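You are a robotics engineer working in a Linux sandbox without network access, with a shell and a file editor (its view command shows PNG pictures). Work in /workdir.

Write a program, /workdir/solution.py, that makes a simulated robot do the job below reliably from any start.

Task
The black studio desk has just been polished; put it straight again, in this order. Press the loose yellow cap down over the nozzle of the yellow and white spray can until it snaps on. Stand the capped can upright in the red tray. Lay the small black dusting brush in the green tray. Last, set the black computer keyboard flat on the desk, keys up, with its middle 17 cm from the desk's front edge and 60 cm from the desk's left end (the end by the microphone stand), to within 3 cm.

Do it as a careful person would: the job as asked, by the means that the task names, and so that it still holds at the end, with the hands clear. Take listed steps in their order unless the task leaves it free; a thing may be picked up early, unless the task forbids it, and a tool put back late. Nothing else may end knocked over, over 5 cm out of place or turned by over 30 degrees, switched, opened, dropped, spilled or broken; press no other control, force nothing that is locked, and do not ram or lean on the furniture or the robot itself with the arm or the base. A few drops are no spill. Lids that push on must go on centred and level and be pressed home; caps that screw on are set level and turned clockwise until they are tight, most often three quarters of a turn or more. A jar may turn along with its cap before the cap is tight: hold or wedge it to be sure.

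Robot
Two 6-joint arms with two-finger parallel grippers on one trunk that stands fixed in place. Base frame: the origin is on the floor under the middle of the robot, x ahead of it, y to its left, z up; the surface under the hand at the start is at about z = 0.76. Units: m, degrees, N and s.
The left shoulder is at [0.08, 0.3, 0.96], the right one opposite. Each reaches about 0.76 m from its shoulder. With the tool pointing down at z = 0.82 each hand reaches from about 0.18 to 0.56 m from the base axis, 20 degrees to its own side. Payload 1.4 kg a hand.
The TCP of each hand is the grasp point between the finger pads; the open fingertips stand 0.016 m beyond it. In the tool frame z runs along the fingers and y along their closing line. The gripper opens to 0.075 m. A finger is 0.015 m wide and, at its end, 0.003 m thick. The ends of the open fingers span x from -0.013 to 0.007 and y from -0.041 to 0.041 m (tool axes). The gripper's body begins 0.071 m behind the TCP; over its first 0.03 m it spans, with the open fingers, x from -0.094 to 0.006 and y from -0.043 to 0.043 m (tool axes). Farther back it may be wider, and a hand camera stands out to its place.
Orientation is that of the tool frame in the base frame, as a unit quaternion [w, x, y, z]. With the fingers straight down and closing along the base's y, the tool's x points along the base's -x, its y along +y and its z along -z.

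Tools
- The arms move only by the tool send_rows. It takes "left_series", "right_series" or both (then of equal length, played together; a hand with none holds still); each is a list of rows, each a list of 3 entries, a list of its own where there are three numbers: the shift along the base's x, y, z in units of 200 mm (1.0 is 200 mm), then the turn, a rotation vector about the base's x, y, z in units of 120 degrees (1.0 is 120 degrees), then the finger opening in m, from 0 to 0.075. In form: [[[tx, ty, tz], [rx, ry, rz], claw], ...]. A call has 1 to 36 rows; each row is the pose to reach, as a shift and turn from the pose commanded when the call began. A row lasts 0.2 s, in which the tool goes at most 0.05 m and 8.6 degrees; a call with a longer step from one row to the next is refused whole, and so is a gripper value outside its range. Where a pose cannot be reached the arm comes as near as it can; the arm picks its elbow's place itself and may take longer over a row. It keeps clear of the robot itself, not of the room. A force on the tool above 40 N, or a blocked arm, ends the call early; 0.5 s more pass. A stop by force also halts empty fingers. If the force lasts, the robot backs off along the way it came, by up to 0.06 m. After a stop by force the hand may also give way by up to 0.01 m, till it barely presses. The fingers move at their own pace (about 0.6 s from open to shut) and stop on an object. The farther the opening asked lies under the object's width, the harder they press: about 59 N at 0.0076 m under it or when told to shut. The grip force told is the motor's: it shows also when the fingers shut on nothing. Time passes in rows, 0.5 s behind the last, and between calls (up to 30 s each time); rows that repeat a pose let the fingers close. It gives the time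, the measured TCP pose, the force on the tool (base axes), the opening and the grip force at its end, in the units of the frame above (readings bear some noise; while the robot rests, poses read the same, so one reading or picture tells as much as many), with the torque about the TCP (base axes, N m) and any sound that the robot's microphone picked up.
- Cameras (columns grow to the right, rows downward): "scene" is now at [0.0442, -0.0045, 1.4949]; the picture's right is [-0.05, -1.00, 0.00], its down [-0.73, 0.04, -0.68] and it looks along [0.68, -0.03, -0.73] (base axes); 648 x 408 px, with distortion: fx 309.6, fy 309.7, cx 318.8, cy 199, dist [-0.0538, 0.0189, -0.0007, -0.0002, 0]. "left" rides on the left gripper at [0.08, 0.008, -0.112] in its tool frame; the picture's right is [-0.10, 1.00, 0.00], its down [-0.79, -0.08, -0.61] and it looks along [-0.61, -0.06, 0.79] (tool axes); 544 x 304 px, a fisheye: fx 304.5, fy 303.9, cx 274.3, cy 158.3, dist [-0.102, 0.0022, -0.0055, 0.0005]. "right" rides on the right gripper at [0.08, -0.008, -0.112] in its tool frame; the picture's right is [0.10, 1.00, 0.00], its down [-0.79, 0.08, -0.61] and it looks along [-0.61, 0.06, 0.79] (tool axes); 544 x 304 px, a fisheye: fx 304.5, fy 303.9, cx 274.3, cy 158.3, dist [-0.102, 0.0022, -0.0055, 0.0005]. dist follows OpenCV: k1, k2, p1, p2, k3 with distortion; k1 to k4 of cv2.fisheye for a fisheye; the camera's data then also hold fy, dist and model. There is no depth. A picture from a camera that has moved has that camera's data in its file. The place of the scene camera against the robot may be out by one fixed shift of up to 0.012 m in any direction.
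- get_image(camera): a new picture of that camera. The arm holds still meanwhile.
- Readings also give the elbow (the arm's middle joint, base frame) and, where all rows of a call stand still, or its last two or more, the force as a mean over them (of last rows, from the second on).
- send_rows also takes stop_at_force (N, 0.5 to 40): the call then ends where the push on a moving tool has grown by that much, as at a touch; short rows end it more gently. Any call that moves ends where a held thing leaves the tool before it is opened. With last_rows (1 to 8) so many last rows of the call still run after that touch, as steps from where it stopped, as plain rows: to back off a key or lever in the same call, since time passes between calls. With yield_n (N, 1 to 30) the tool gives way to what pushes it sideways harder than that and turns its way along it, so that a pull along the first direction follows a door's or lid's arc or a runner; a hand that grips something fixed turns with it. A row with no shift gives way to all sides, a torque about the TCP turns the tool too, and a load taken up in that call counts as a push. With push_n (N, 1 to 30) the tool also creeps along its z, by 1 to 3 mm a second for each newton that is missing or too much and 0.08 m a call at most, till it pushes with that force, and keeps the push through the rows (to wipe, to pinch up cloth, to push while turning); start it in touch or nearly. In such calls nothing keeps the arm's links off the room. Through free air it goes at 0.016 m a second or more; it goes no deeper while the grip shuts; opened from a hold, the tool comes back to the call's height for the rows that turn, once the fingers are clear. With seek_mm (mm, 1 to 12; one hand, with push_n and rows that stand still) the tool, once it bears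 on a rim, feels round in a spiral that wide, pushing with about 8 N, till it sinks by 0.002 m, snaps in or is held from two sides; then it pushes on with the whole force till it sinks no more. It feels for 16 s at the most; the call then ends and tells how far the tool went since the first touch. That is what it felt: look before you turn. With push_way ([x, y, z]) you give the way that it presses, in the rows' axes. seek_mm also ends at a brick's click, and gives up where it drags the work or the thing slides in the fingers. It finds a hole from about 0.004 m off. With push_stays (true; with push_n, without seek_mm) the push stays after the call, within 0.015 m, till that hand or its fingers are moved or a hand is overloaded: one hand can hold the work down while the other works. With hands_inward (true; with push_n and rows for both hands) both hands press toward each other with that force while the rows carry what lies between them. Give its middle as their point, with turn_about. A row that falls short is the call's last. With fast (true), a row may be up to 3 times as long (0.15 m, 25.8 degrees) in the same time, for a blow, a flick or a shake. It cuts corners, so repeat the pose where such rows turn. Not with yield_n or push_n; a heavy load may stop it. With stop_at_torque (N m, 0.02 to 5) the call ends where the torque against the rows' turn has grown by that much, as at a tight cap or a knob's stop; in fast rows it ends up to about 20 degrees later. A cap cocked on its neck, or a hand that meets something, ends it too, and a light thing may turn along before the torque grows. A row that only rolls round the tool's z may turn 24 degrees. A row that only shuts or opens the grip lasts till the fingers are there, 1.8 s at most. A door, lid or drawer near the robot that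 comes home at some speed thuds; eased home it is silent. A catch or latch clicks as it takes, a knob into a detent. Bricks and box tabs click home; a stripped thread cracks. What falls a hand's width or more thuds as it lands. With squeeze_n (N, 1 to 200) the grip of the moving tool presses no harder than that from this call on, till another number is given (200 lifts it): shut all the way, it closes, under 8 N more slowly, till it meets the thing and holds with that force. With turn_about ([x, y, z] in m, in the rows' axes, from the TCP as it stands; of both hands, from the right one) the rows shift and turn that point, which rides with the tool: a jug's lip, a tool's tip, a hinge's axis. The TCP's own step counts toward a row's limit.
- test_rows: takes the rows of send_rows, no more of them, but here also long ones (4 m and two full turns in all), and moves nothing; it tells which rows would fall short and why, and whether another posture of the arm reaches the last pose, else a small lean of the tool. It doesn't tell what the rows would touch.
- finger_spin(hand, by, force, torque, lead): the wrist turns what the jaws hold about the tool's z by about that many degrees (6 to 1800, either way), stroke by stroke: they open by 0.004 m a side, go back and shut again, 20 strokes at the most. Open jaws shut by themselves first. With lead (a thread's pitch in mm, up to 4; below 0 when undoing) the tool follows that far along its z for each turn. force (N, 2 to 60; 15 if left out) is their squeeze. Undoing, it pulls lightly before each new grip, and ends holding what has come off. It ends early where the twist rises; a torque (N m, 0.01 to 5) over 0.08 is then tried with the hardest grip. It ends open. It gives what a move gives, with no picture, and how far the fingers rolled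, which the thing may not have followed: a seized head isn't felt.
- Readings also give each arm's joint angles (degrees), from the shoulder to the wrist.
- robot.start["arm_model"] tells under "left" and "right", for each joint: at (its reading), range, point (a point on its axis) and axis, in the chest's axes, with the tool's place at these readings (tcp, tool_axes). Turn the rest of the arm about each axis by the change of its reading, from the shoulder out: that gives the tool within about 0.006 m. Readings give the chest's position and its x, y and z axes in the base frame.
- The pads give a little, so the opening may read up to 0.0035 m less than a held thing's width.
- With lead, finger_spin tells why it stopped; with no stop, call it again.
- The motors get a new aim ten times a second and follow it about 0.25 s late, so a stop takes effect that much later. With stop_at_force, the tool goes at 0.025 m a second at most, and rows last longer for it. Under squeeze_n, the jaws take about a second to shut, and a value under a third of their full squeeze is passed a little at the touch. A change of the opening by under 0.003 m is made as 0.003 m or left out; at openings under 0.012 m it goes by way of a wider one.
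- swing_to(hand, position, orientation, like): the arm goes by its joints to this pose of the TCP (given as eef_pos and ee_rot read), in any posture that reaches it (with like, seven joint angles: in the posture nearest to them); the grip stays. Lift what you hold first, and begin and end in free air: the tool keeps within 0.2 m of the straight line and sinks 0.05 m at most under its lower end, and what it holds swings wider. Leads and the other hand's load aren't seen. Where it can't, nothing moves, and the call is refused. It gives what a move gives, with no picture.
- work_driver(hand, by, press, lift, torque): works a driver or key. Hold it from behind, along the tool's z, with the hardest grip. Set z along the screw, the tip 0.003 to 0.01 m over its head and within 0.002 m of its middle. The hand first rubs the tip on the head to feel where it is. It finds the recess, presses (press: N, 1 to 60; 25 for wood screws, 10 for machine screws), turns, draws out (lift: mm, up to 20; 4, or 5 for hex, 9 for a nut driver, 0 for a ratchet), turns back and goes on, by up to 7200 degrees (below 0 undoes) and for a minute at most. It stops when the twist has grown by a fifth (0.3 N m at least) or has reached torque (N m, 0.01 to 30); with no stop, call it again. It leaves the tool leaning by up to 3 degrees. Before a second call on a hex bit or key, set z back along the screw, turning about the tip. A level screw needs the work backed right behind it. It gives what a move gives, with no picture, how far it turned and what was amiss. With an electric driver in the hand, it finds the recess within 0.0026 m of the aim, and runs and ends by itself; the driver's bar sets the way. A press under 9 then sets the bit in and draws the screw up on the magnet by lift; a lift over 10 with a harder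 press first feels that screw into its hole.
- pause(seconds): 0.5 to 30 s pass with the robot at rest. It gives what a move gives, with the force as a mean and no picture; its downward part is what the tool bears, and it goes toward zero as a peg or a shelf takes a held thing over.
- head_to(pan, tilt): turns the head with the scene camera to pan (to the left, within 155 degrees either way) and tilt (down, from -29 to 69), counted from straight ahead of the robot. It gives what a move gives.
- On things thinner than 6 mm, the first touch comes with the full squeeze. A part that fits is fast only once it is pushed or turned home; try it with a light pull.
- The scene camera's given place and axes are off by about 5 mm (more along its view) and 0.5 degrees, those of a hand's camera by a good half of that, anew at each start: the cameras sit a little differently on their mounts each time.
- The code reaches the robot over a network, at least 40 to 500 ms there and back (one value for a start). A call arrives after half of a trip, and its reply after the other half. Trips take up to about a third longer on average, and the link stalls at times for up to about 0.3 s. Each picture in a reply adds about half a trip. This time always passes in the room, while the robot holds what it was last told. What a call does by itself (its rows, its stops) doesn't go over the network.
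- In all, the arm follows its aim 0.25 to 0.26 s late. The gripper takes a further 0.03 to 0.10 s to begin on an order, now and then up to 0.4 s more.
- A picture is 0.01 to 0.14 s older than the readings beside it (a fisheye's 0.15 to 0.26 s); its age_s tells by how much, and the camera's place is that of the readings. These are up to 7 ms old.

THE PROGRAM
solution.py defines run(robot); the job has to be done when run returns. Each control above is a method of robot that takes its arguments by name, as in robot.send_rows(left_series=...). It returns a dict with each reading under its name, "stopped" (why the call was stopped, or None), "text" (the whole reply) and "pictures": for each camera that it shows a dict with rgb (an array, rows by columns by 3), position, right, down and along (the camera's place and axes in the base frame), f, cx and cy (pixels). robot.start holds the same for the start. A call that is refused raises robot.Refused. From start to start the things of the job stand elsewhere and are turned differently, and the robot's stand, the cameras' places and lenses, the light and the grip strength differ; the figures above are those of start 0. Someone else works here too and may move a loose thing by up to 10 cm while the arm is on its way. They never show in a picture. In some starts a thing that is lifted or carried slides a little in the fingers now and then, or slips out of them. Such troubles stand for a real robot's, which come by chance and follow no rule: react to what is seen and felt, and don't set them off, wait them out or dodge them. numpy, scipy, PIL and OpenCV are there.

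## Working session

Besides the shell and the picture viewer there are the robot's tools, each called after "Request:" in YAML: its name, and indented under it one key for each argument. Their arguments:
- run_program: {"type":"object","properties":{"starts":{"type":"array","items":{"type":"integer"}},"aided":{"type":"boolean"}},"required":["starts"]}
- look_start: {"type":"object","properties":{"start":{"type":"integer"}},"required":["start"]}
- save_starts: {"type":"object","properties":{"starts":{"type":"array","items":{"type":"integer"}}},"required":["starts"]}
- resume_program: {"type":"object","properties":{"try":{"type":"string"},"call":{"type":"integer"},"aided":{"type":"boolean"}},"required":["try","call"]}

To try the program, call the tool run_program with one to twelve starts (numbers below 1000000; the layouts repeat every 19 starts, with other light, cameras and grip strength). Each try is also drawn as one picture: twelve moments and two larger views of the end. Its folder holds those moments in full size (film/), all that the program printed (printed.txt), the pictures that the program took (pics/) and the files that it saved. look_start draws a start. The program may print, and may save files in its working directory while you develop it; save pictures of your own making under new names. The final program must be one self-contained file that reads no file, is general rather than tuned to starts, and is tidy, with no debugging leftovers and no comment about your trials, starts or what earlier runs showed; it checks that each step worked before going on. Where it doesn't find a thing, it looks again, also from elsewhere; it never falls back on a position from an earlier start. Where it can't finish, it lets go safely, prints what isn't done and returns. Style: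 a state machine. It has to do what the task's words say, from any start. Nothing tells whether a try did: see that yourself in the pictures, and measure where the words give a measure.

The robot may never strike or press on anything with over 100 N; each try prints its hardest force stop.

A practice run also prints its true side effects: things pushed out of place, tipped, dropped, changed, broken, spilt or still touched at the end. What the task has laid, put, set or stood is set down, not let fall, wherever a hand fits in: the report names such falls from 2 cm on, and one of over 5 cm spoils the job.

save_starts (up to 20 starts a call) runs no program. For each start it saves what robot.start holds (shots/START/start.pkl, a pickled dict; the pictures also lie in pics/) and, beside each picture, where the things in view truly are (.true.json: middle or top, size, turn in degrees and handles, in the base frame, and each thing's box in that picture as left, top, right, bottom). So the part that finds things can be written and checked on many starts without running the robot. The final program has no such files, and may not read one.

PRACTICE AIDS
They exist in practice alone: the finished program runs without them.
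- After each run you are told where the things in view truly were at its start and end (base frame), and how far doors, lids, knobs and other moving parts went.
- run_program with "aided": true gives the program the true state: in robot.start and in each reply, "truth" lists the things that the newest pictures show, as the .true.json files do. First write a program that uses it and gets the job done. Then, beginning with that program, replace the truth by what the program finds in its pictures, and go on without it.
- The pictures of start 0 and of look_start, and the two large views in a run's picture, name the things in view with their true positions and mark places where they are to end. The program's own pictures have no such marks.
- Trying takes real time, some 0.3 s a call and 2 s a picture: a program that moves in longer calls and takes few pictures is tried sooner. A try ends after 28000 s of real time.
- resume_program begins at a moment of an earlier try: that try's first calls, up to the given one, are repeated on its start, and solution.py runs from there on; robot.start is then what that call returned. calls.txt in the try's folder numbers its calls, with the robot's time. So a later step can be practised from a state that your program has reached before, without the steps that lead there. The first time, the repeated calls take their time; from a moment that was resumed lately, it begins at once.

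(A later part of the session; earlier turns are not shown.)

```bash
cd /workdir/dev && wc -l p*.py && cat p8_job.py
```

```text
   173 p1_geom.py
   336 p2_vision.py
   307 p3_shapes.py
    69 p4_find.py
    37 p5_body.py
   155 p6_room.py
   283 p7_arm.py
   863 p8_job.py
  2223 total


# ---------------------------------------------------------------- the job

KEYBOARD_GOAL = np.array([0.17, -0.60, 0.0])  # in the desk's frame
KEYBOARD_WITHIN = (0.018, 0.025)  # at first, and when more pushes do not better it
TOWARD_TRAYS, TOWARD_CORNER = (-10, 55), (38, 52)  # the head's pan and tilt
SQUEEZE, PRESSING_SQUEEZE = 25, 45  # N
MOST_PRESS, MOST_PUSH = 38, 20  # N
MOST_STRAIN = 21  # degrees
MOST_SLIDE = 0.012  # of a thing in the fingers, before it is taken anew
PRESS_RADIUS = 0.45  # farther from its base than this, the arm gives way before it presses hard enough
DESK_PITCHES = (-35, 50)  # between which the hand keeps clear of the desk while it holds the cap there
BRUSH_GRIP, BRUSH_PLAY = 0.024, 0.02  # how high it is gripped, and how much wider than it the fingers open
TIP_HEIGHT = 0.005  # of the fingertips above the desk when they push
RUN_UP = 0.028  # from where they begin to the keyboard
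MOST_ASKEW = 0.2  # radians by which pushes may turn it
CAN_WEIGHT = 2.0  # N, roughly
SHAPES = {"can": Can(), "capped can": CappedCan(), "cap": Cap(), "fallen cap": FallenCap(),
          "brush": UprightBrush(), "laid brush": LaidBrush(), "tufts": Tufts(), "keyboard": Keyboard(),
          "red tray": Tray(0.092, 0.072, "red"), "green tray": Tray(0.112, 0.072, "green"), "desk": Desk()}
TRAYS = ("red tray", "green tray")

Stroke = collections.namedtuple("Stroke", "start way length slope")


def pushing_postures(way):
    """Poses of the shut hand, with its fingertips at the origin, in which they alone would meet a
    low thing that lies along `way`. Each comes with its cost and with how steeply to bear down."""
    points, postures = hand_skin(0.0), []
    for facing, back, lean in itertools.product(range(0, 360, 30), (25, 15, 6, -4, -14), range(-40, 41, 10)):
        tilt = turn(np.radians(lean) * way) @ turn(-np.radians(back) * np.cross(UP, way))
        axes = tilt @ tool_axes(heading(way) + facing)
        ahead, height = points @ axes.T @ way, points @ axes[2]
        tip = height.min()
        height = height - tip
        front = ahead[height < 0.004].max()
        overhang = np.degrees(np.arctan2(ahead - front, height)[(height > 0.004) & (height < 0.04)].max())
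        if overhang < 22 and height[points[:, 2] < -0.06].min() > 0.035:
            cost = max(overhang + 5, 0) + 0.1 * abs(lean) + 0.1 * abs(back)
            postures.append((cost, Pose(-front * way - tip * UP, axes), 0.12 if overhang > 3 else 0.08))
    return sorted(postures, key=lambda posture: posture[0])


class Hold:
    """What the right hand holds: its pose in the tool's frame, its width, and where it stood before."""

    def __init__(self, name, pose, width, taken_from):
        self.name, self.pose, self.width, self.taken_from = name, pose, width, taken_from
        self.pose_at_first, self.setbacks = pose, 0

    @property
    def slide(self):
        """How far the fingers have moved on the thing."""
        return np.linalg.norm(self.pose.inv().p - self.pose_at_first.inv().p)

    def count_as_level_at(self, pitch):
        """For a fallen cap, gripped at its middle: it is to be set down with the hand at this pitch."""
        self.pose = Pose(FallenCap.height / 2 * UP, tool_axes(0, pitch)).inv()


class Job:
    """A state machine: each state is a method that does one step, checks it and names the next.
    A step that fails leads by way of `back_off` to `survey`, which sees what is left to do."""

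    def __init__(self, robot):
        self.link = Link(robot)
        self.right, self.left = Arm(self.link, "right"), Arm(self.link, "left")
        self.head = Head(self.link, (self.right, self.left))
        self.room = Room()
        self.hold, self.cap_has_fallen = None, False
        self.chosen, self.failed = [], []
        self.press_radius, self.tip_trim, self.keyboard_is_heavy = PRESS_RADIUS, 0.0, False
        self.visits = collections.Counter()
        self.undone = ["cap not pressed on", "can not in the red tray", "brush not in the green tray",
                       "keyboard not in its place"]

    def run(self):
        state = "clear_view"
        while state != "end":
            self.visits[state] += 1
            if self.visits[state] > {"survey": 40, "back_off": 20, "shift_keyboard": 12}.get(state, 8):
                state = "give_up"
            self.chosen = []
            try:
                state = getattr(self, state)()
            except Trouble as trouble:
                print(f"{state}: {trouble}")
                self.failed += self.chosen
                state = "end" if state == "give_up" else "back_off"
        print("Not done: " + "; ".join(self.undone) if self.undone else "The desk is put straight.")

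    # ------------------------------------------------------------ looking

    @property
    def held(self):
        return self.hold.name if self.hold else None

    @property
    def holds_fallen_cap(self):
        return self.held == "cap" and self.cap_has_fallen

    def look(self):
        """Updates the room, the right hand's error and the pose of what it holds from new pictures."""
        arm, room = self.right, self.room
        scene, hand = views = self.head.view(TOWARD_TRAYS), arm.view()
        if self.hold:
            room[self.held].pose = hand.pose @ self.hold.pose
            if self.held == "cap" and not self.cap_has_fallen:
                room["cap"].shape = Cap(Cap.propped if self.cap_is_propped() else Cap.pinched)
            if not self.cap_is_propped():
                room.follow_slide(self.held, hand)
        if not arm.usual_error:
            room.line_up(hand)
        room.refine(views, room.small, self.held, loose=0.0015 if arm.usual_error else 0.02)
        if arm.usual_error or sum(room[name].in_sight(hand) * room[name].support(hand) for name in room.small) > 0.4:
            arm.learn(hand)
            self.head.learn(scene)
        if self.hold and room.shows(self.held, views):
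            self.hold.pose = hand.pose.inv() @ room[self.held].pose
        elif self.hold:
            room[self.held].pose = hand.pose @ self.hold.pose
        return views

    def cap_is_propped(self):
        """Whether the held cap is over the can's collar, where the fingers no longer flatten it."""
        taken_from_can = self.hold.taken_from.p[2] > DESK_Z + 0.1
        return self.held == "cap" and self.right.width - self.hold.width > (-0.002 if taken_from_can else 0.002)

    def see(self, *names):
        """Makes sure that these things, and what is held, are in place, and that no other has gone."""
        if self.hold and not self.holds():
            raise Trouble(f"the {self.held} has slipped out")
        views = self.look()
        if self.hold and self.room[self.held].shape.is_round:
            names += (self.held,)
        for name in self.room.small:
            if self.room.lacks(name, views) or (name in names and not self.room.shows(name, views)):
                raise Trouble(f"the {name} is not where it should be")

    def find_desk(self):
        """Finds the desk's corner and the keyboard, and measures them in one picture. The desk
        is sought again once the keyboard is known, which may jut out and pass for its edge."""
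        room, corner = self.room, (on_desk(0.32, 0.85), (0.17, 0.22), 4.0)
        for direction in (TOWARD_CORNER, (48, 48), (28, 55)):
            views = [self.head.view(direction)]
            if (room.find("desk", SHAPES["desk"], views, *corner)
                    and room.find("keyboard", SHAPES["keyboard"], views, room["desk"].pose @ Pose([0.17, -0.55, 0]),
                                  (0.18, 0.3), 50.0)
                    and room.find("desk", SHAPES["desk"], views, *corner)):
                room.refine(views, ["desk", "keyboard"], loose=0.02)
                return

    def tie_corner_view(self):
        """Fits the view of the desk's corner to the small things, whose places the hand has seen."""
        view = self.head.view(TOWARD_CORNER)
        self.room.line_up(view)
        self.room.refine([view], self.room.small, loose=0.0005)
        self.head.learn(view)

    def find_things(self, views):
        """Searches for the small things that are not yet known; returns whether all are."""
        room = self.room
        area = room["desk"].pose @ Pose([0.18, -1.03, 0]), (0.165, 0.32)
        if "can" not in room:
            room.find("can", SHAPES["capped can"], views, *area)
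            if "can" not in room or self.cap_likeness(views) < 0.8:
                room.find("can", SHAPES["can"], views, *area)
        if "cap" not in room and not self.cap_is_on():
            if room.find("cap", SHAPES["cap"], views, *area) and self.cap_has_fallen:
                room["cap"].shape = SHAPES["fallen cap"]
        for name in TRAYS:
            if name not in room:
                room.find_tray(name, SHAPES[name], views, *area)
        if not self.brush_is_plain():
            self.find_brush(views)
        if self.held != "can" and self.spare_in("red tray", "can") > -0.008:
            room["can"].pose.p[2] = DESK_Z + Tray.floor
        return (all(name in room for name in ("can", *TRAYS)) and ("cap" in room or self.cap_is_on())
                and self.brush_is_plain())

    def find_brush(self, views):
        """Searches the green tray in the scene camera's picture, where its floor does not shine,
        and then the desk, where the best match of all looks counts."""
        room = self.room
        matches = [room["brush"]] if "brush" in room else []
        for kind in ("tufts", "laid brush") if "green tray" in room else ():
            if room.find("brush", SHAPES[kind], views[:1], room["green tray"].pose.shifted(Tray.floor * UP), 0.024, 32):
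                room["brush"].merit = 1.0
                return
        area = room["desk"].pose @ Pose([0.145, -1.03, 0]), (0.14, 0.32)
        matches += [room.match("brush", SHAPES[kind], views, *area) for kind in ("brush", "tufts")]
        room.keep("brush", *matches)

    def brush_is_plain(self):
        """Whether its match is better than shadows and streaks on the desk can give."""
        return "brush" in self.room and self.room["brush"].merit > 0.87

    def cap_likeness(self, views):
        top = self.room["can"].pose.p + Can.seat * UP
        return max(search(view, SHAPES["cap"], view.free, top, 0.009, []).merit for view in views)

    def cap_is_on(self):
        return "can" in self.room and isinstance(self.room["can"].shape, CappedCan)

    def spare_in(self, tray, name):
        """How far a thing keeps inside a tray's walls; negative if it is not inside."""
        if tray not in self.room or name not in self.room:
            return -1.0
        tray, thing = self.room[tray], self.room[name]
        solid = thing.shape.solid
        return tray.shape.spare(tray.pose.local(thing.pose.apply(solid[solid[:, 2] < 0.01])))

    def keyboard_off(self):
        """The way from the keyboard's middle to its place."""
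        return (self.room["desk"].pose.apply(KEYBOARD_GOAL) - self.room["keyboard"].pose.p) * [1, 1, 0]

    # ------------------------------------------------------------ planning and moving

    def clearance(self, arm, pose, ignore=(), opening=None, over_desk=True):
        """How far the hand, and what it holds, keep from other things at this pose."""
        points = hand_skin(max(arm.claw, round(arm.width, 2)) if opening is None else opening)
        if self.hold and arm is self.right:
            points = np.vstack([points, self.hold.pose.apply(self.room[self.held].shape.skin)])
            ignore = (self.held, *ignore)
        points = np.vstack([pose.apply(points), arm.wrist(pose).apply(WRIST_SKIN)])
        return min(self.room.clearance(points, ignore), points[:, 2].min() - DESK_Z + 0.01 if over_desk else 1.0)

    def has_room(self, arm, poses, slack, margin, working_on, opening=None):
        """Whether the hand reaches the poses with this slack, and keeps this margin from other things."""
        return all(arm.slack(pose) > slack for pose in poses) and all(
            self.clearance(arm, pose, (working_on,), opening) > margin for pose in poses)

    def route(self, arm, goal, high=False):
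        """A way from the hand's aim to the goal that keeps clear of everything, or None. The ways
        tried are the direct one, then ever higher ones, some drawn toward the base, and last
        those on which the wrist eases as it rises."""
        start, level_only = arm.aim, self.held and arm is self.right and not self.holds_fallen_cap
        ends = [(pose.p, self.clearance(arm, pose)) for pose in (start, goal)]

        def is_clear(pose):
            margin = min(0.02, *(there + 0.2 * np.linalg.norm(pose.p - end) for end, there in ends))
            return self.clearance(arm, pose) > margin - 0.002 and arm.slack(pose) > 0

        low = itertools.product(max(start.p[2], goal.p[2]) + np.array([0, 0.03, 0.07]), (0, 0.09), [0])
        ways = [] if high else [(None, 0, 0), *low]
        ways += [(1.01, 0, 0), (1.03, 0.1, 0), (1.05, 0.3, 0), (0.97, 0, 0), (0.93, 0, 0), (0.89, 0, 0)]
        ways += [] if level_only else itertools.product((1.01, 0.93), [0], (0.3, 0.6, 1.0))
        for z, drawn_in, ease in ways:
            a, b = (arm.raised(arm.eased(pose, ease), z, drawn_in) if z else pose for pose in (start, goal))
            path = line(a, b, 0.03) if level_only else arm.sweep(a, b)
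            if path and z:
                path = line(start, a, 0.03) + path + line(b, goal, 0.03)
            if path and all(map(is_clear, path)):
                return path
        return None

    def go_to_best(self, arm, options, what, high=False):
        """Options are (cost, poses). Travels to the first pose of the cheapest one that can be
        reached and followed, and returns that option. What has gone wrong before comes last."""
        def rank(option):
            return sum(np.linalg.norm(option[1][0].minus(pose) * [1, 1, 1, 0.1, 0.1, 0.1]) < 0.015
                       for pose in self.failed), option[0]

        for option in sorted(options, key=rank)[:20]:
            path = self.route(arm, option[1][0], high)
            if path and arm.can_follow(path + option[1][1:]):
                self.chosen = [option[1][0]]
                arm.follow(path)
                return option
        raise Trouble(f"no clear way to {what}")

    def step_clear(self, arm):
        """A short step to where the hand has most room, and its joints most slack."""
        least, options = min(self.clearance(arm, arm.aim), 0.01) - 0.003, []
        for way, rise in itertools.product(range(0, 360, 45), (0.2, 1.0)):
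            path = line(arm.aim, arm.aim.shifted(0.04 * unit(level(way) + rise * UP)), 0.012)
            room, slack = np.array([min(self.clearance(arm, pose), 0.06) for pose in path]), arm.slack(path[-1])
< truncated lines 288-598 >
...ft = drift
        if not self.link.heard_snap:
            self.press_radius = max(self.press_radius - 0.04, 0.37)
            arm.grip(0.0, 3, squeeze_n=SQUEEZE)
            arm.move(arm.pose.shifted(0.02 * UP), 0.006)
            self.see("can")
            arm.move(self.over_can(Can.height + 0.014, (arm.pose @ self.hold.pose).yaw), 0.01)
            return "bring_cap"
        self.see("can")
        place = Pose(room["can"].pose.p, about_z(room.things.pop("cap").pose.yaw))
        room.things["can"] = Thing(SHAPES["capped can"], place)
        self.hold = Hold("can", arm.pose.inv() @ place, arm.width, place)
        return "lift_can"

    def take_can(self):
        return "lift_can" if self.take("can", self.grasps_by_cap("can"), OPEN, 2 * Cap.radius) else "survey"

    def lift_can(self):
        """Lifts the can by its cap, which proves the cap fast. If it stays behind again and again, it is not."""
        arm, place = self.right, self.hold.taken_from
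        arm.settle(self.carrying(place.p + 0.014 * UP, place.yaw), 0.004, 0.004, force=CAN_WEIGHT * UP)
        self.see()
        if self.room["can"].pose.p[2] < DESK_Z + 0.005:
            self.link.heard_snap = self.visits["lift_can"] < 3
            self.set_back()
            return "survey"
        return "stand_can" if self.lift(0.031) else "survey"

    def stand_can(self):
        bearing = self.right.bearing(self.room["red tray"].pose.p)
        return self.put_in("red tray", [bearing + off for off in (15, 25, 5, 35, -5, -15)], OPEN)

    def put_in(self, tray, yaws, opening):
        """Carries the held thing over a tray, centres it there by sight, and sets it down."""
        arm, room, name = self.right, self.room, self.held
        planned, options = room[tray].pose, []
        for cost, yaw in enumerate(yaws):
            poses = [self.carrying(planned.p + height * UP, yaw) for height in (0.045, Tray.floor)]
            if self.has_room(arm, poses, 0, 0.004, tray):
                options.append((cost, poses, yaw - planned.yaw))
        *_, turned = self.go_to_best(arm, options, f"the {tray}")

        def place(height, along):
            yaw = planned.yaw + wrap(room[tray].pose.yaw - planned.yaw, 180) + turned
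            return Pose(room[tray].pose.p + height * UP + along * level(yaw), about_z(yaw))

        for along in (0.0, -0.005, 0.005):
            for _ in range(4):
                self.see(tray)
                goal = place(Tray.height + 0.007, along)
                if np.linalg.norm((room[name].pose.p - goal.p) * [1, 1, 0.3]) < 0.0025 and room[name].pose.tilt < 3:
                    break
                arm.settle(self.carrying(goal.p, goal.yaw), 0.002)
            if self.set_down(place(Tray.floor, along)) < 0.005:
                self.release(opening)
                return "survey"
            arm.move(arm.pose.shifted(0.022 * UP), 0.008, force=(0, 0, 0))
        self.hold.setbacks += 2
        raise Trouble(f"the {name} does not go down into the {tray} as it is held")

    def brush_grasps(self, opening):
        """Ways to take the brush from either end, at pitches that also reach the green tray."""
        arm, brush, tray = self.right, self.room["brush"].pose, self.room["green tray"].pose
        pitches = [pitch for pitch in (0, 10, 20, 30, 40)
                   if arm.slack(Pose(tray.p + 0.08 * UP, tool_axes(wrap(tray.yaw, 180), pitch))) >= 3]
        ends, rolls, options = (brush.yaw, brush.yaw + 180), (0, -12, 12, -20, 20), []
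        for pitch, yaw, roll, along in itertools.product(pitches, ends, rolls, (0, -0.015, -0.03)):
            grasp = Pose(brush.p + BRUSH_GRIP * UP + along * level(yaw),
                         turn(np.radians(roll) * level(yaw)) @ tool_axes(yaw, pitch))
            poses = [grasp @ Pose([0.025, 0, -0.055]), grasp @ Pose([0, 0, -0.03]), grasp, grasp.shifted(0.05 * UP)]
            room = min(self.clearance(arm, pose, ("brush",), opening) for pose in poses)
            if room > 0.004 and min(arm.slack(pose) for pose in poses[::2]) > 4:
                options.append((0.4 * abs(pitch - 28) + abs(roll) - 400 * along + 1500 * max(0.022 - room, 0)
                                + 0.05 * abs(wrap(yaw - arm.bearing(brush.p))), poses))
        return options

    def take_brush(self):
        room = self.room
        if isinstance(room["brush"].shape, Tufts):
            self.right.grip(OPEN, 1)
            self.go_to_best(self.right, [(cost, poses[:1]) for cost, poses in self.brush_grasps(0.03)], "the brush")
            room.tell_how_brush_lies(self.look()[-1])
        brush = room["brush"]
        opening = brush.shape.width + BRUSH_PLAY
        if not self.take("brush", self.brush_grasps(opening), opening, brush.shape.width):
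            return "survey"
        if abs(wrap(self.hold.taken_from.yaw - brush.pose.yaw)) > 90:  # taken from its other end
            brush.shape = FALLEN_BRUSHES.get(-brush.shape.roll, brush.shape)
        return "lay_brush" if self.lift(0.045) else "survey"

    def lay_brush(self):
        return self.put_in("green tray", [wrap(self.room["green tray"].pose.yaw, 180)], self.hold.width + BRUSH_PLAY)

    def strokes(self, side, length):
        """Ways for the shut left fingertips to push the keyboard along `side` of its own frame.
        A push off its middle turns it, and is cut short before it would be too far askew."""
        arm, keyboard = self.left, self.room["keyboard"]
        way, across = keyboard.pose.R @ side, keyboard.pose.R @ np.cross(UP, side)
        half, breadth = abs(keyboard.shape.high @ side), abs(keyboard.shape.high @ np.cross(UP, side))
        askew = np.radians(wrap(keyboard.pose.yaw - self.room["desk"].pose.yaw, 180))
        shares = (0.65, 0.8) if self.keyboard_is_heavy and breadth > half else (0, 0.15, 0.35, 0.65)
        postures, options = pushing_postures(way), []
        for offset in np.unique(np.outer((-breadth, breadth), shares)):
            rate, run, found = -offset / (0.04 + half ** 2 + offset ** 2), length, []
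            if offset and abs(askew + rate * length) >= MOST_ASKEW:
                run = (np.sign(rate) * MOST_ASKEW - askew) / rate
            tips = keyboard.pose.p - (half + RUN_UP) * way + offset * across + TIP_HEIGHT * UP
            for cost, posture, slope in postures if run > 0.3 * length else ():
                start = posture.shifted(tips)
                poses = [start.shifted(0.06 * UP), start, start.shifted((RUN_UP + run + 0.02) * way)]
                if len(found) < 3 and self.has_room(arm, poses, 4, 0.008, "keyboard", 0.0):
                    cost += 2 * abs(np.degrees(askew + rate * run)) + 20 * (1 - run / length)
                    found.append((cost, poses, Stroke(start, way, run, slope)))
            options += found
        return options

    def next_strokes(self):
        """Strokes along the keyboard's length while that is needed and possible, else across it."""
        off = self.keyboard_off() @ self.room["keyboard"].pose.R
        for axis in (1, 0):
            if abs(off[axis]) > 0.011:
                options = self.strokes(np.sign(off[axis]) * np.eye(3)[axis], abs(off[axis]))
                if options:
                    return options
        return []

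    def reach_keyboard(self):
        """Brings the left fingertips over the start of a stroke; returns the stroke, or None if
        the keyboard is no longer where it was."""
        arm, room = self.left, self.room
        planned = room["keyboard"].pose
        *_, stroke = self.go_to_best(arm, self.next_strokes(), "the keyboard")
        arm.settle(stroke.start.shifted(0.045 * UP), 0.004)
        view = self.head.view(TOWARD_CORNER)
        there = search(view, SHAPES["keyboard"], view.free, planned.p, 0.008, [planned.yaw])
        if there.in_sight < 0.4 and there.likeness > 0.6:  # the arm hides it
            return stroke
        room.find("keyboard", SHAPES["keyboard"], [view], planned, 0.12, 40.0)
        room.refine([view], ["keyboard"], loose=0.02)
        moved = room["keyboard"].pose.apply(planned.local(stroke.start.p)) - stroke.start.p
        return stroke if np.linalg.norm(moved) < 0.01 else None

    def feel_desk(self, touching):
        """Lowers the left fingertips lightly onto the desk; returns how far above this pose they meet it."""
        arm = self.left
        arm.settle(touching.shifted(0.012 * UP), 0.003, 0.012)
        for depth in (-0.003, 0.001, 0.005, 0.009):
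            arm.move(touching.shifted(-depth * UP), 0.004, force=-3 * UP, free=False)
            if arm.read("ft_force")[2] > 10:
                break
        above, arm.aim = arm.pose.p[2] - touching.p[2], arm.pose
        arm.move(touching.shifted(0.012 * UP), force=(0, 0, 0))
        return above if abs(above) < 0.008 else 0.0

    def shift_keyboard(self):
        """One straight push, along the keyboard's length or across it. Where it begins in front
        of the desk, so that its height cannot be felt, the fingertips come in on a slant."""
        arm = self.left
        arm.grip(0.0, 3, squeeze_n=20)
        stroke = self.reach_keyboard()
        if stroke is None:
            return "survey"
        if self.room["desk"].pose.local(stroke.start.apply([0, 0, 0.016]))[0] > 0.012:
            above, slant = self.feel_desk(stroke.start.shifted(-TIP_HEIGHT * UP)), 0.0
        else:
            above, slant = self.tip_trim, 0.006
        start = stroke.start.shifted(above * UP)
        arm.settle(start.shifted(slant * UP), 0.0022, 0.012)
        self.push(stroke._replace(start=start), slant)
        return "survey"

    def push(self, stroke, slant):
        arm, (start, way, length, slope) = self.left, stroke
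        pushing, drift = unit(way - slope * UP), arm.drift
        force, touched, gone, gained = 0.0, None, 0.0, 0.0
        try:
            for _ in range(80):
                left = 1.0 if touched is None else length - (gone - touched)
                if left < 0.005:
                    return
                stride = 0.007 if touched is None else 0.01 if gained > 0.003 else 0.004
                ahead = gone + min(stride, 0.003 + 0.6 * left)
                lifted = slant * max(1 - ahead / RUN_UP, 0.0)
                arm.move(start.shifted(ahead * way + lifted * UP), 0.007, force=force * pushing, free=False)
                gained = (arm.pose.p - start.p) @ way - gone
                gone += gained
                self.check_push(force, touched is None and gone > RUN_UP + 0.023)
                force = max(force + 0.7 * arm.bear_on(pushing, sticks=True), force + 1.0 if gained < 0.001 else 0.0)
                if touched is None and force > 2.2:
                    touched = gone
        finally:
            arm.drift, arm.force, arm.aim = drift, np.zeros(3), start.shifted(gone * way)
            arm.move(start.shifted(max(gone - 0.018, 0.0) * way + 0.004 * UP), 0.008)
            arm.move(arm.aim.shifted(0.05 * UP))

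    def check_push(self, force, missed):
        """Ends a push that goes wrong, and sets the next one up otherwise."""
        arm = self.left
        if missed or arm.missed[2] < -0.007 or arm.read("ft_force")[2] > 18:
            self.tip_trim = max(self.tip_trim - 0.002, -0.002)
            raise Trouble("the fingertips ride over the keyboard's edge")
        if force > MOST_PUSH or arm.strain > MOST_STRAIN or arm.missed[2] > 0.006:
            self.tip_trim, self.keyboard_is_heavy = min(self.tip_trim + 0.002, 0.004), True
            raise Trouble("the keyboard does not give way")

    def back_off(self):
        """Brings the right hand clear of what it was at, with what it still holds."""
        arm = self.right
        if self.held == "cap" and self.link.heard_snap:
            self.release()
        if self.holds():
            self.hold.setbacks += 1
            if self.holds_fallen_cap:
                self.hold.count_as_level_at(20)
            with contextlib.suppress(Trouble):
                arm.move(arm.raised(arm.pose, min(arm.pose.p[2] + 0.04, 1.02)), 0.012, force=np.maximum(arm.force, 0))
            return "survey" if self.hold.setbacks < 3 else "put_down" if self.hold.setbacks < 6 else "give_up"
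        if self.hold or arm.claw < 0.04:
            self.cap_has_fallen |= not self.link.heard_snap
            self.room.things.pop(self.held, None)
            self.hold = None
            self.release()
        return "survey"

    def free_spots(self):
        """Places on the desk for the held thing, as options. A bare can goes where it is best capped."""
        arm, room, options = self.right, self.room, []
        here = (arm.pose @ self.hold.pose).p
        spots = room["desk"].pose.apply(lattice(np.arange(0.06, 0.25, 0.02), np.arange(-1.16, -0.76, 0.02), 0))
        for spot, off in itertools.product(spots, (85, -85, 0) if self.holds_fallen_cap else (0,)):
            place = Pose(spot, about_z(arm.bearing(spot) + off))
            poses = [self.carrying(spot + height * UP, place.yaw) for height in (0.035, 0.0)]
            clear = self.clearance(arm, poses[1], opening=OPEN, over_desk=False)
            if clear > 0.012 and min(arm.slack(poses[1] @ Pose([0, 0, -back])) for back in (0.05, 0.0)) > 0:
                cost = np.hypot(*(spot - here)[:2]) + 5 * max(0.035 - clear, 0)
                if self.held == "can" and "cap" in room:
                    cost += 10 * self.hindrance(spot, room["cap"].pose.p, 0.03)
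                    cost += 1.5 * max(0.34 - np.hypot(*(spot - arm.base)[:2]), 0)
                elif self.held == "cap" and "can" in room:
                    cost += 10 * self.hindrance(room["can"].pose.p, spot, 0.03) - 0.002 * abs(off)
                options.append((cost, poses, place))
        return options

    def put_down(self):
        """Sets the held thing down on a free spot of the desk, by feel if it may have slid unseen."""
        arm, by_feel = self.right, self.hold.setbacks >= 3 or self.holds_fallen_cap
        *_, place = self.go_to_best(arm, self.free_spots(), "a free spot")
        if not by_feel:
            self.see()
        arm.settle(self.carrying(place.p + 0.03 * UP, place.yaw), 0.004, 0.008)
        if self.set_down(place.shifted(-0.004 * by_feel * UP)) > (0.032 if by_feel else 0.008):
            raise Trouble(f"the {self.held} does not come down on the desk")
        self.release()
        return "survey"

    def finish(self):
        self.park(self.right)
        return "end"

    def give_up(self):
        """Lets go of what is held, on a free spot or else on the desk below, and clears the hands away."""
        if self.holds():
            with contextlib.suppress(Trouble):
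                self.put_down()
        if self.holds():
            below = self.right.pose @ self.hold.pose
            self.set_down(on_desk(max(below.p[0], self.hold.taken_from.p[0]), below.p[1], below.yaw))
            self.release()
        self.park(self.right)
        self.park(self.left)
        return "end"


def run(robot):
    Job(robot).run()
```

```bash
cd /workdir/dev && sed -n 283,600p p8_job.py
```

```text
                arm.follow(path)
                return

    def park(self, arm):
        """Takes a hand over everything to its own side, out of the scene camera's way."""
        if arm is self.left:
            goals = [arm.polar(90, 0.26, 1.0)]
        elif self.hold:
            z = DESK_Z + 0.27 - self.room[self.held].shape.height
            goals = [self.carrying(arm.polar(bearing, radius, z).p, bearing)
                     for radius in (0.3, 0.36, 0.42) for bearing in (-30, -45, -60)]
        else:
            goals = [arm.polar(-30, 0.3, 1.0)]
        for _ in range(4):
            if min(np.linalg.norm(goal.p - arm.pose.p) for goal in goals) < 0.03:
                return
            try:
                self.go_to_best(arm, [(0, [goal]) for goal in goals if arm.slack(goal) > 2], "the side", high=True)
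            except Trouble:
                self.step_clear(arm)
        raise Trouble("no clear way to the side")

    def carrying(self, p, yaw):
        """The tool's pose that puts the held thing, level, at this place."""
        return Pose(p, about_z(yaw)) @ self.hold.pose.inv()

    def close_on(self, name, width):
        """Shuts the right hand on a thing, which then lies midway between the fingers."""
        arm = self.right
        arm.grip(0.0, 7, squeeze_n=SQUEEZE)
        if abs(arm.width - width) > 0.007:
            raise Trouble(f"the fingers did not shut on the {name}")
        thing, tool = self.room[name], arm.pose
        place = Pose(thing.pose.p, about_z(heading(np.cross(tool.R[:, 1], UP))))
        self.hold = Hold(name, tool.inv() @ place, arm.width, place)
        self.hold.pose.p[1] -= self.hold.pose.apply((thing.shape.height - 0.015) * UP)[1]

    def holds(self):
        return self.hold is not None and abs(self.right.width - self.hold.width) < 0.008

    def set_down(self, place):
        """Lowers the held thing till something bears it; returns how far above the place it stays."""
        arm, goal = self.right, self.carrying(place.p, place.yaw)
        drift = arm.drift
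        for pose in line(arm.aim, goal.shifted(0.002 * UP), 0.005):
            arm.move(pose, free=pose.p[2] > goal.p[2] + 0.011 and arm.missed[2] > -0.003)
            if arm.missed[2] < -0.008:
                arm.aim, arm.drift = arm.pose, drift
                break
        else:
            arm.move(goal.shifted(-0.002 * UP), 0.004, force=-3 * UP, free=False)
        return arm.pose.p[2] - goal.p[2]

    def release(self, opening=OPEN):
        """Opens the right hand and draws it off along its fingers."""
        arm = self.right
        if self.hold:
            rest = arm.pose @ self.hold.pose
            self.room[self.held].pose, self.hold = Pose(rest.p, about_z(rest.yaw)), None
        arm.move(arm.pose, force=(0, 0, 0), free=False)
        arm.grip(opening, 4)
        ways = [arm.aim @ Pose([0, 0, -back]) for back in (0.06, 0.05, 0.04, 0.03)]
        away = next((pose for pose in ways if arm.slack(pose) > 0), arm.raised(arm.aim, arm.aim.p[2] + 0.05))
        arm.move(away, 0.015)

    # ------------------------------------------------------------ states

    def clear_view(self):
        for arm in (self.right, self.left):
            arm.move(arm.polar(0, 0.3, 0.96))
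        return "survey"

    def survey(self):
        """With the arms aside, finds everything afresh and picks the first step that is left."""
        room, arm = self.room, self.right
        self.park(self.right)
        self.park(self.left)
        room.forget()
        if self.hold:
            room.things[self.held] = Thing(room.earlier[self.held].shape, arm.pose @ self.hold.pose)
        self.find_desk()
        view = self.head.view(TOWARD_TRAYS)
        complete = self.find_things([view])
        room.refine([view], [name for name in room.small if name != self.held], loose=0.02)
        if self.held == "can":
            return "stand_can" if self.cap_is_on() else "put_down"
        if self.held == "cap":
            return "put_down" if self.cap_has_fallen else "bring_cap"
        if self.hold:
            return "lay_brush"
        if arm.usual_error and TOWARD_CORNER not in self.head.errors:
            self.tie_corner_view()
            self.find_desk()
        for bearing in (28, 5, 48):
            if complete and arm.usual_error:
                break
            arm.grip(OPEN, 1)
            self.go_to_best(arm, [(0, [arm.polar(bearing, 0.28, 1.02, 12)])], "a look at the desk")
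            complete = self.find_things(self.look())
        self.link.heard_snap = self.link.heard_snap and (self.cap_is_on() or "can" not in room)
        within = KEYBOARD_WITHIN[self.visits["shift_keyboard"] > 4]
        steps = [("take_cap", "cap not pressed on", self.link.heard_snap),
                 ("take_can", "can not in the red tray", self.spare_in("red tray", "can") > -0.008),
                 ("take_brush", "brush not in the green tray", self.spare_in("green tray", "brush") > -0.004),
                 ("shift_keyboard", "keyboard not in its place",
                  "keyboard" in room and np.linalg.norm(self.keyboard_off()) < within)]
        self.undone = [text for _, text, done in steps if not done]
        return next((state for state, _, done in steps if not done), "finish")

    def grasp_at(self, name, point, yaw, pitch):
        """A list with the way to take a thing at this point from this direction; empty if there is none."""
        arm, grasp = self.right, Pose(point, tool_axes(yaw, pitch))
        poses = [grasp @ Pose([0, 0, -back]) for back in (0.065, 0.03, 0.0)] + [grasp.shifted(0.045 * UP)]
        room = min(self.clearance(arm, pose, (name,), OPEN) for pose in poses)
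        if room > 0.004 and min(arm.slack(pose) for pose in poses[::2]) > 4:
            return [(0.15 * abs(wrap(yaw - arm.bearing(point))) + 1500 * max(0.025 - room, 0), poses)]
        return []

    def round_grasps(self, name, height, pitches, later=()):
        """Ways to take a round thing at this height, at pitches that also reach the later places."""
        arm, point, options = self.right, self.room[name].pose.p + height * UP, []
        for pitch in pitches:
            slack = min([arm.slack(Pose(p + 0.02 * level(arm.bearing(p)), tool_axes(arm.bearing(p), pitch)))
                         for p in later], default=20)
            for off in range(-70, 71, 10) if slack > 4 else ():
                options += [(cost + pitch + 2 * max(8 - slack, 0), poses)
                            for cost, poses in self.grasp_at(name, point, arm.bearing(point) + off, pitch)]
        return options

    def grasps_by_cap(self, name):
        later = [self.room["red tray"].pose.p + 0.245 * UP, self.room["can"].pose.p + 0.245 * UP]
        return self.round_grasps(name, self.room[name].shape.height - 0.022, range(20, 51, 5), later)

    def approach(self, name, poses):
        """From the first of the poses, brings the open hand to the third, following the thing as
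        the hand's camera shows it. Returns False if it is not about where it was planned for."""
        arm, planned = self.right, self.room[name].pose
        for pose in poses[1:3]:
            self.see(name)
            now = self.room[name].pose
            turned = 0.0 if self.room[name].shape.is_round else wrap(now.yaw - planned.yaw, 180)
            if np.linalg.norm(now.p - planned.p) > 0.015 or abs(turned) > 10:
                return False
            goal = Pose(now.p, about_z(turned)) @ pose.shifted(-planned.p)
            aside = goal @ Pose([0, 0, goal.local(arm.aim.p)[2]])
            if np.linalg.norm(aside.p - arm.pose.p) > 0.004:
                arm.move(aside)
            arm.settle(goal, 0.0025, 0.012)
        self.see(name)
        return np.linalg.norm(self.room[name].pose.p - now.p) < 0.006

    def take(self, name, grasps, opening, width):
        """Grips a thing by the best of the grasps. Returns False if it has been moved meanwhile."""
        arm = self.right
        arm.grip(opening, 2)
        _, poses = self.go_to_best(arm, grasps, f"the {name}")
        try:
            arrived = self.approach(name, poses)
        except Trouble:
            arm.move(poses[0])
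            raise
        if not arrived:
            arm.move(poses[0])
            return False
        self.close_on(name, width)
        return True

    def lift(self, height):
        """Lifts the held thing. Returns False if it has slid so far that it was set down again."""
        self.right.move(self.right.aim.shifted(height * UP), 0.012)
        self.see()
        if self.hold.slide > MOST_SLIDE:
            self.set_back()
        return self.hold is not None

    def set_back(self):
        """Sets what has just been lifted straight down, and lets go of it."""
        now = self.room[self.held].pose
        self.set_down(Pose([*now.p[:2], self.hold.taken_from.p[2]], about_z(now.yaw)))
        self.release()

    def hindrance(self, can, cap, margin=0.0):
        """With can and cap on these spots, by how far the can is too far out for pressing, or in the way."""
        arm = self.right
        aside = off_segment(can, cap, cap - 0.2 * level(arm.bearing(cap)))
        radius = np.hypot(*(can - arm.base)[:2])
        return max(radius + margin - self.press_radius, 0) + max(0.11 + margin / 2 - aside, 0)

    def fetch_can(self):
        """Takes the bare can by its body, to stand it where the cap can be pressed on."""
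        if not self.take("can", self.round_grasps("can", 0.142, (40, 45, 50, 55, 60)), OPEN, 2 * Can.radius):
            return "survey"
        return "put_down" if self.lift(0.025) else "survey"

    def take_cap(self):
        room, on_can = self.room, self.cap_is_on()
        if on_can:
            place = room["can"].pose
            room.things.update(can=Thing(SHAPES["can"], place), cap=Thing(SHAPES["cap"], place.shifted(Can.seat * UP)))
        elif self.hindrance(room["can"].pose.p, room["cap"].pose.p) > 0 and self.visits["fetch_can"] < 4:
            return "fetch_can"
        elif self.cap_has_fallen:
            return "inspect_cap"
        if not self.take("cap", self.grasps_by_cap("cap"), OPEN, Cap.pinched):
            return "survey"
        if on_can:
            return "seat_cap"
        return "bring_cap" if self.lift(0.04) else "survey"

    def inspect_cap(self):
        """Looks at a fallen cap from near by, and again till one of its ends faces the camera."""
        arm, room = self.right, self.room
        arm.grip(OPEN, 1)
        for _ in range(3):
            cap = room["cap"]
            lying, options = cap.shape is CAP_ON_SIDE, []
            for off, pitch in itertools.product(range(-100, 101, 10), (10, 20, 30)):
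                yaw = arm.bearing(cap.pose.p) + off
                pose = Pose(cap.pose.p + 0.03 * UP, tool_axes(yaw, pitch)) @ Pose([0, 0, -0.08])
                if self.has_room(arm, [pose], 4, 0.015, None):
                    cost = abs(wrap(yaw - cap.pose.yaw, 180)) - pitch if lying else 0.3 * abs(off) + abs(pitch - 20)
                    options.append((cost, [pose]))
            self.go_to_best(arm, options, "a look at the cap")
            cap.shape = SHAPES["fallen cap"]
            view = self.look()[-1]
            room.tell_how_cap_lies(view)
            cap = room["cap"]
            end_on = cap.shape.is_round or abs(unit(cap.pose.local(view.lens.p))[0]) > 0.5
            if end_on and cap.in_sight(view) > 0.6 and cap.support(view) > 0.8:
                self.cap_has_fallen = not isinstance(cap.shape, Cap)
                return "turn_cap" if self.cap_has_fallen else "take_cap"
        raise Trouble("it is not plain how the cap lies")

    def turn_cap(self):
        """Takes a toppled cap so that swinging the hand turns it as far toward upright as can be."""
        arm, cap, grasps = self.right, self.room["cap"], []
        middle, (back, ahead) = cap.pose.p + cap.shape.height / 2 * UP, DESK_PITCHES
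        if cap.shape is CAP_ON_SIDE:
            ways = [(cap.pose.yaw + 180, back), (cap.pose.yaw, ahead)]
        else:
            ways = itertools.product(arm.bearing(middle) + np.arange(-80, 81, 20), DESK_PITCHES)
        for (yaw, last), swing in itertools.product(ways, range(0, ahead - back + 1, 5)):
            grasps += [(cost - 2 * swing, poses)
                       for cost, poses in self.grasp_at("cap", middle, yaw, last - np.sign(last) * swing)]
        if not self.take("cap", grasps, OPEN, Cap.pinched):
            return "survey"
        top, cap.shape = arm.pose.R.T @ cap.pose.R @ cap.shape.top, SHAPES["fallen cap"]
        self.hold.count_as_level_at(max(DESK_PITCHES, key=lambda pitch: tool_axes(0, pitch)[2] @ top))
        arm.move(arm.aim.shifted(0.045 * UP), 0.012)
        return "put_down"

    def over_can(self, height, yaw):
        return self.carrying(self.room["can"].pose.p + height * UP, yaw)

    def bring_cap(self):
        """Brings the cap over the can and down over its nozzle."""
        arm, room, hover = self.right, self.room, Can.height + 0.014
        planned, options = room["can"].pose.p, []
        if np.hypot(*(planned - arm.base)[:2]) > self.press_radius + 0.03 and self.visits["fetch_can"] < 4:
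            return "put_down"
        for off in range(-30, 31, 10):
            yaw = arm.bearing(planned) + off
            poses = [self.over_can(height, yaw) for height in (hover, Can.seat)]
            poses.insert(0, poses[0].shifted(-0.06 * level(yaw)))
            if self.has_room(arm, poses, 0, 0.008, "can"):
                options.append((abs(off), poses, yaw))
        *_, yaw = self.go_to_best(arm, options, "the can")
        self.see("can")
        arm.settle(self.over_can(hover, yaw), 0.003)
        self.see("can")
        arm.settle(self.over_can(Can.seat + 0.016, yaw), 0.002, 0.008)
        return "seat_cap"

    def seat_cap(self):
        """Sets the cap, centred and level, on the can's shoulder."""
        arm, room = self.right, self.room
        yaw = (arm.pose @ self.hold.pose).yaw
        for _ in range(4):
            self.see("can")
            miss = room["cap"].pose.p - room["can"].pose.p - Can.seat * UP
            if self.link.heard_snap or (np.hypot(*miss[:2]) < 0.003 and miss[2] < 0.005 and room["cap"].pose.tilt < 4):
                return "press_cap"
            if np.hypot(*miss[:2]) > 0.012:
                raise Trouble("the can is not under the cap")
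            if miss[2] < 0.01:
                arm.move(arm.pose.shifted(0.012 * UP), 0.006, force=(0, 0, 0))
                self.see("can")
            arm.settle(self.over_can(Can.seat + 0.01, yaw), 0.0012)
            arm.move(self.over_can(Can.seat, yaw), 0.005, force=-2 * UP, free=False)
        raise Trouble("the cap does not sit squarely on the can")

    def press_cap(self):
        """Presses straight down, harder step by step, till the cap is heard to snap."""
        arm, room = self.right, self.room
        arm.grip(0.0, 3, squeeze_n=PRESSING_SQUEEZE)
        rest, drift = Pose(arm.pose.p, arm.aim.R), arm.drift
        with contextlib.suppress(Trouble):
            for force in range(4, MOST_PRESS + 1, 2):
                arm.move(rest, force=-force * UP, free=False)
                if self.link.heard_snap or np.hypot(*arm.missed[:2]) > 0.009 or arm.missed[2] > 0.014:
                    break
                arm.bear_on(-UP)
            pressed, leaning = arm.force, arm.drift - drift
            for share in (0.6, 0.3, 0.0):
                arm.drift = drift + share * leaning
                arm.move(rest.shifted(-0.002 * UP), force=share * pressed, free=False)
        arm.drift = drift
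        if not self.link.heard_snap:
            self.press_radius = max(self.press_radius - 0.04, 0.37)
            arm.grip(0.0, 3, squeeze_n=SQUEEZE)
            arm.move(arm.pose.shifted(0.02 * UP), 0.006)
            self.see("can")
            arm.move(self.over_can(Can.height + 0.014, (arm.pose @ self.hold.pose).yaw), 0.01)
            return "bring_cap"
        self.see("can")
        place = Pose(room["can"].pose.p, about_z(room.things.pop("cap").pose.yaw))
        room.things["can"] = Thing(SHAPES["capped can"], place)
        self.hold = Hold("can", arm.pose.inv() @ place, arm.width, place)
```

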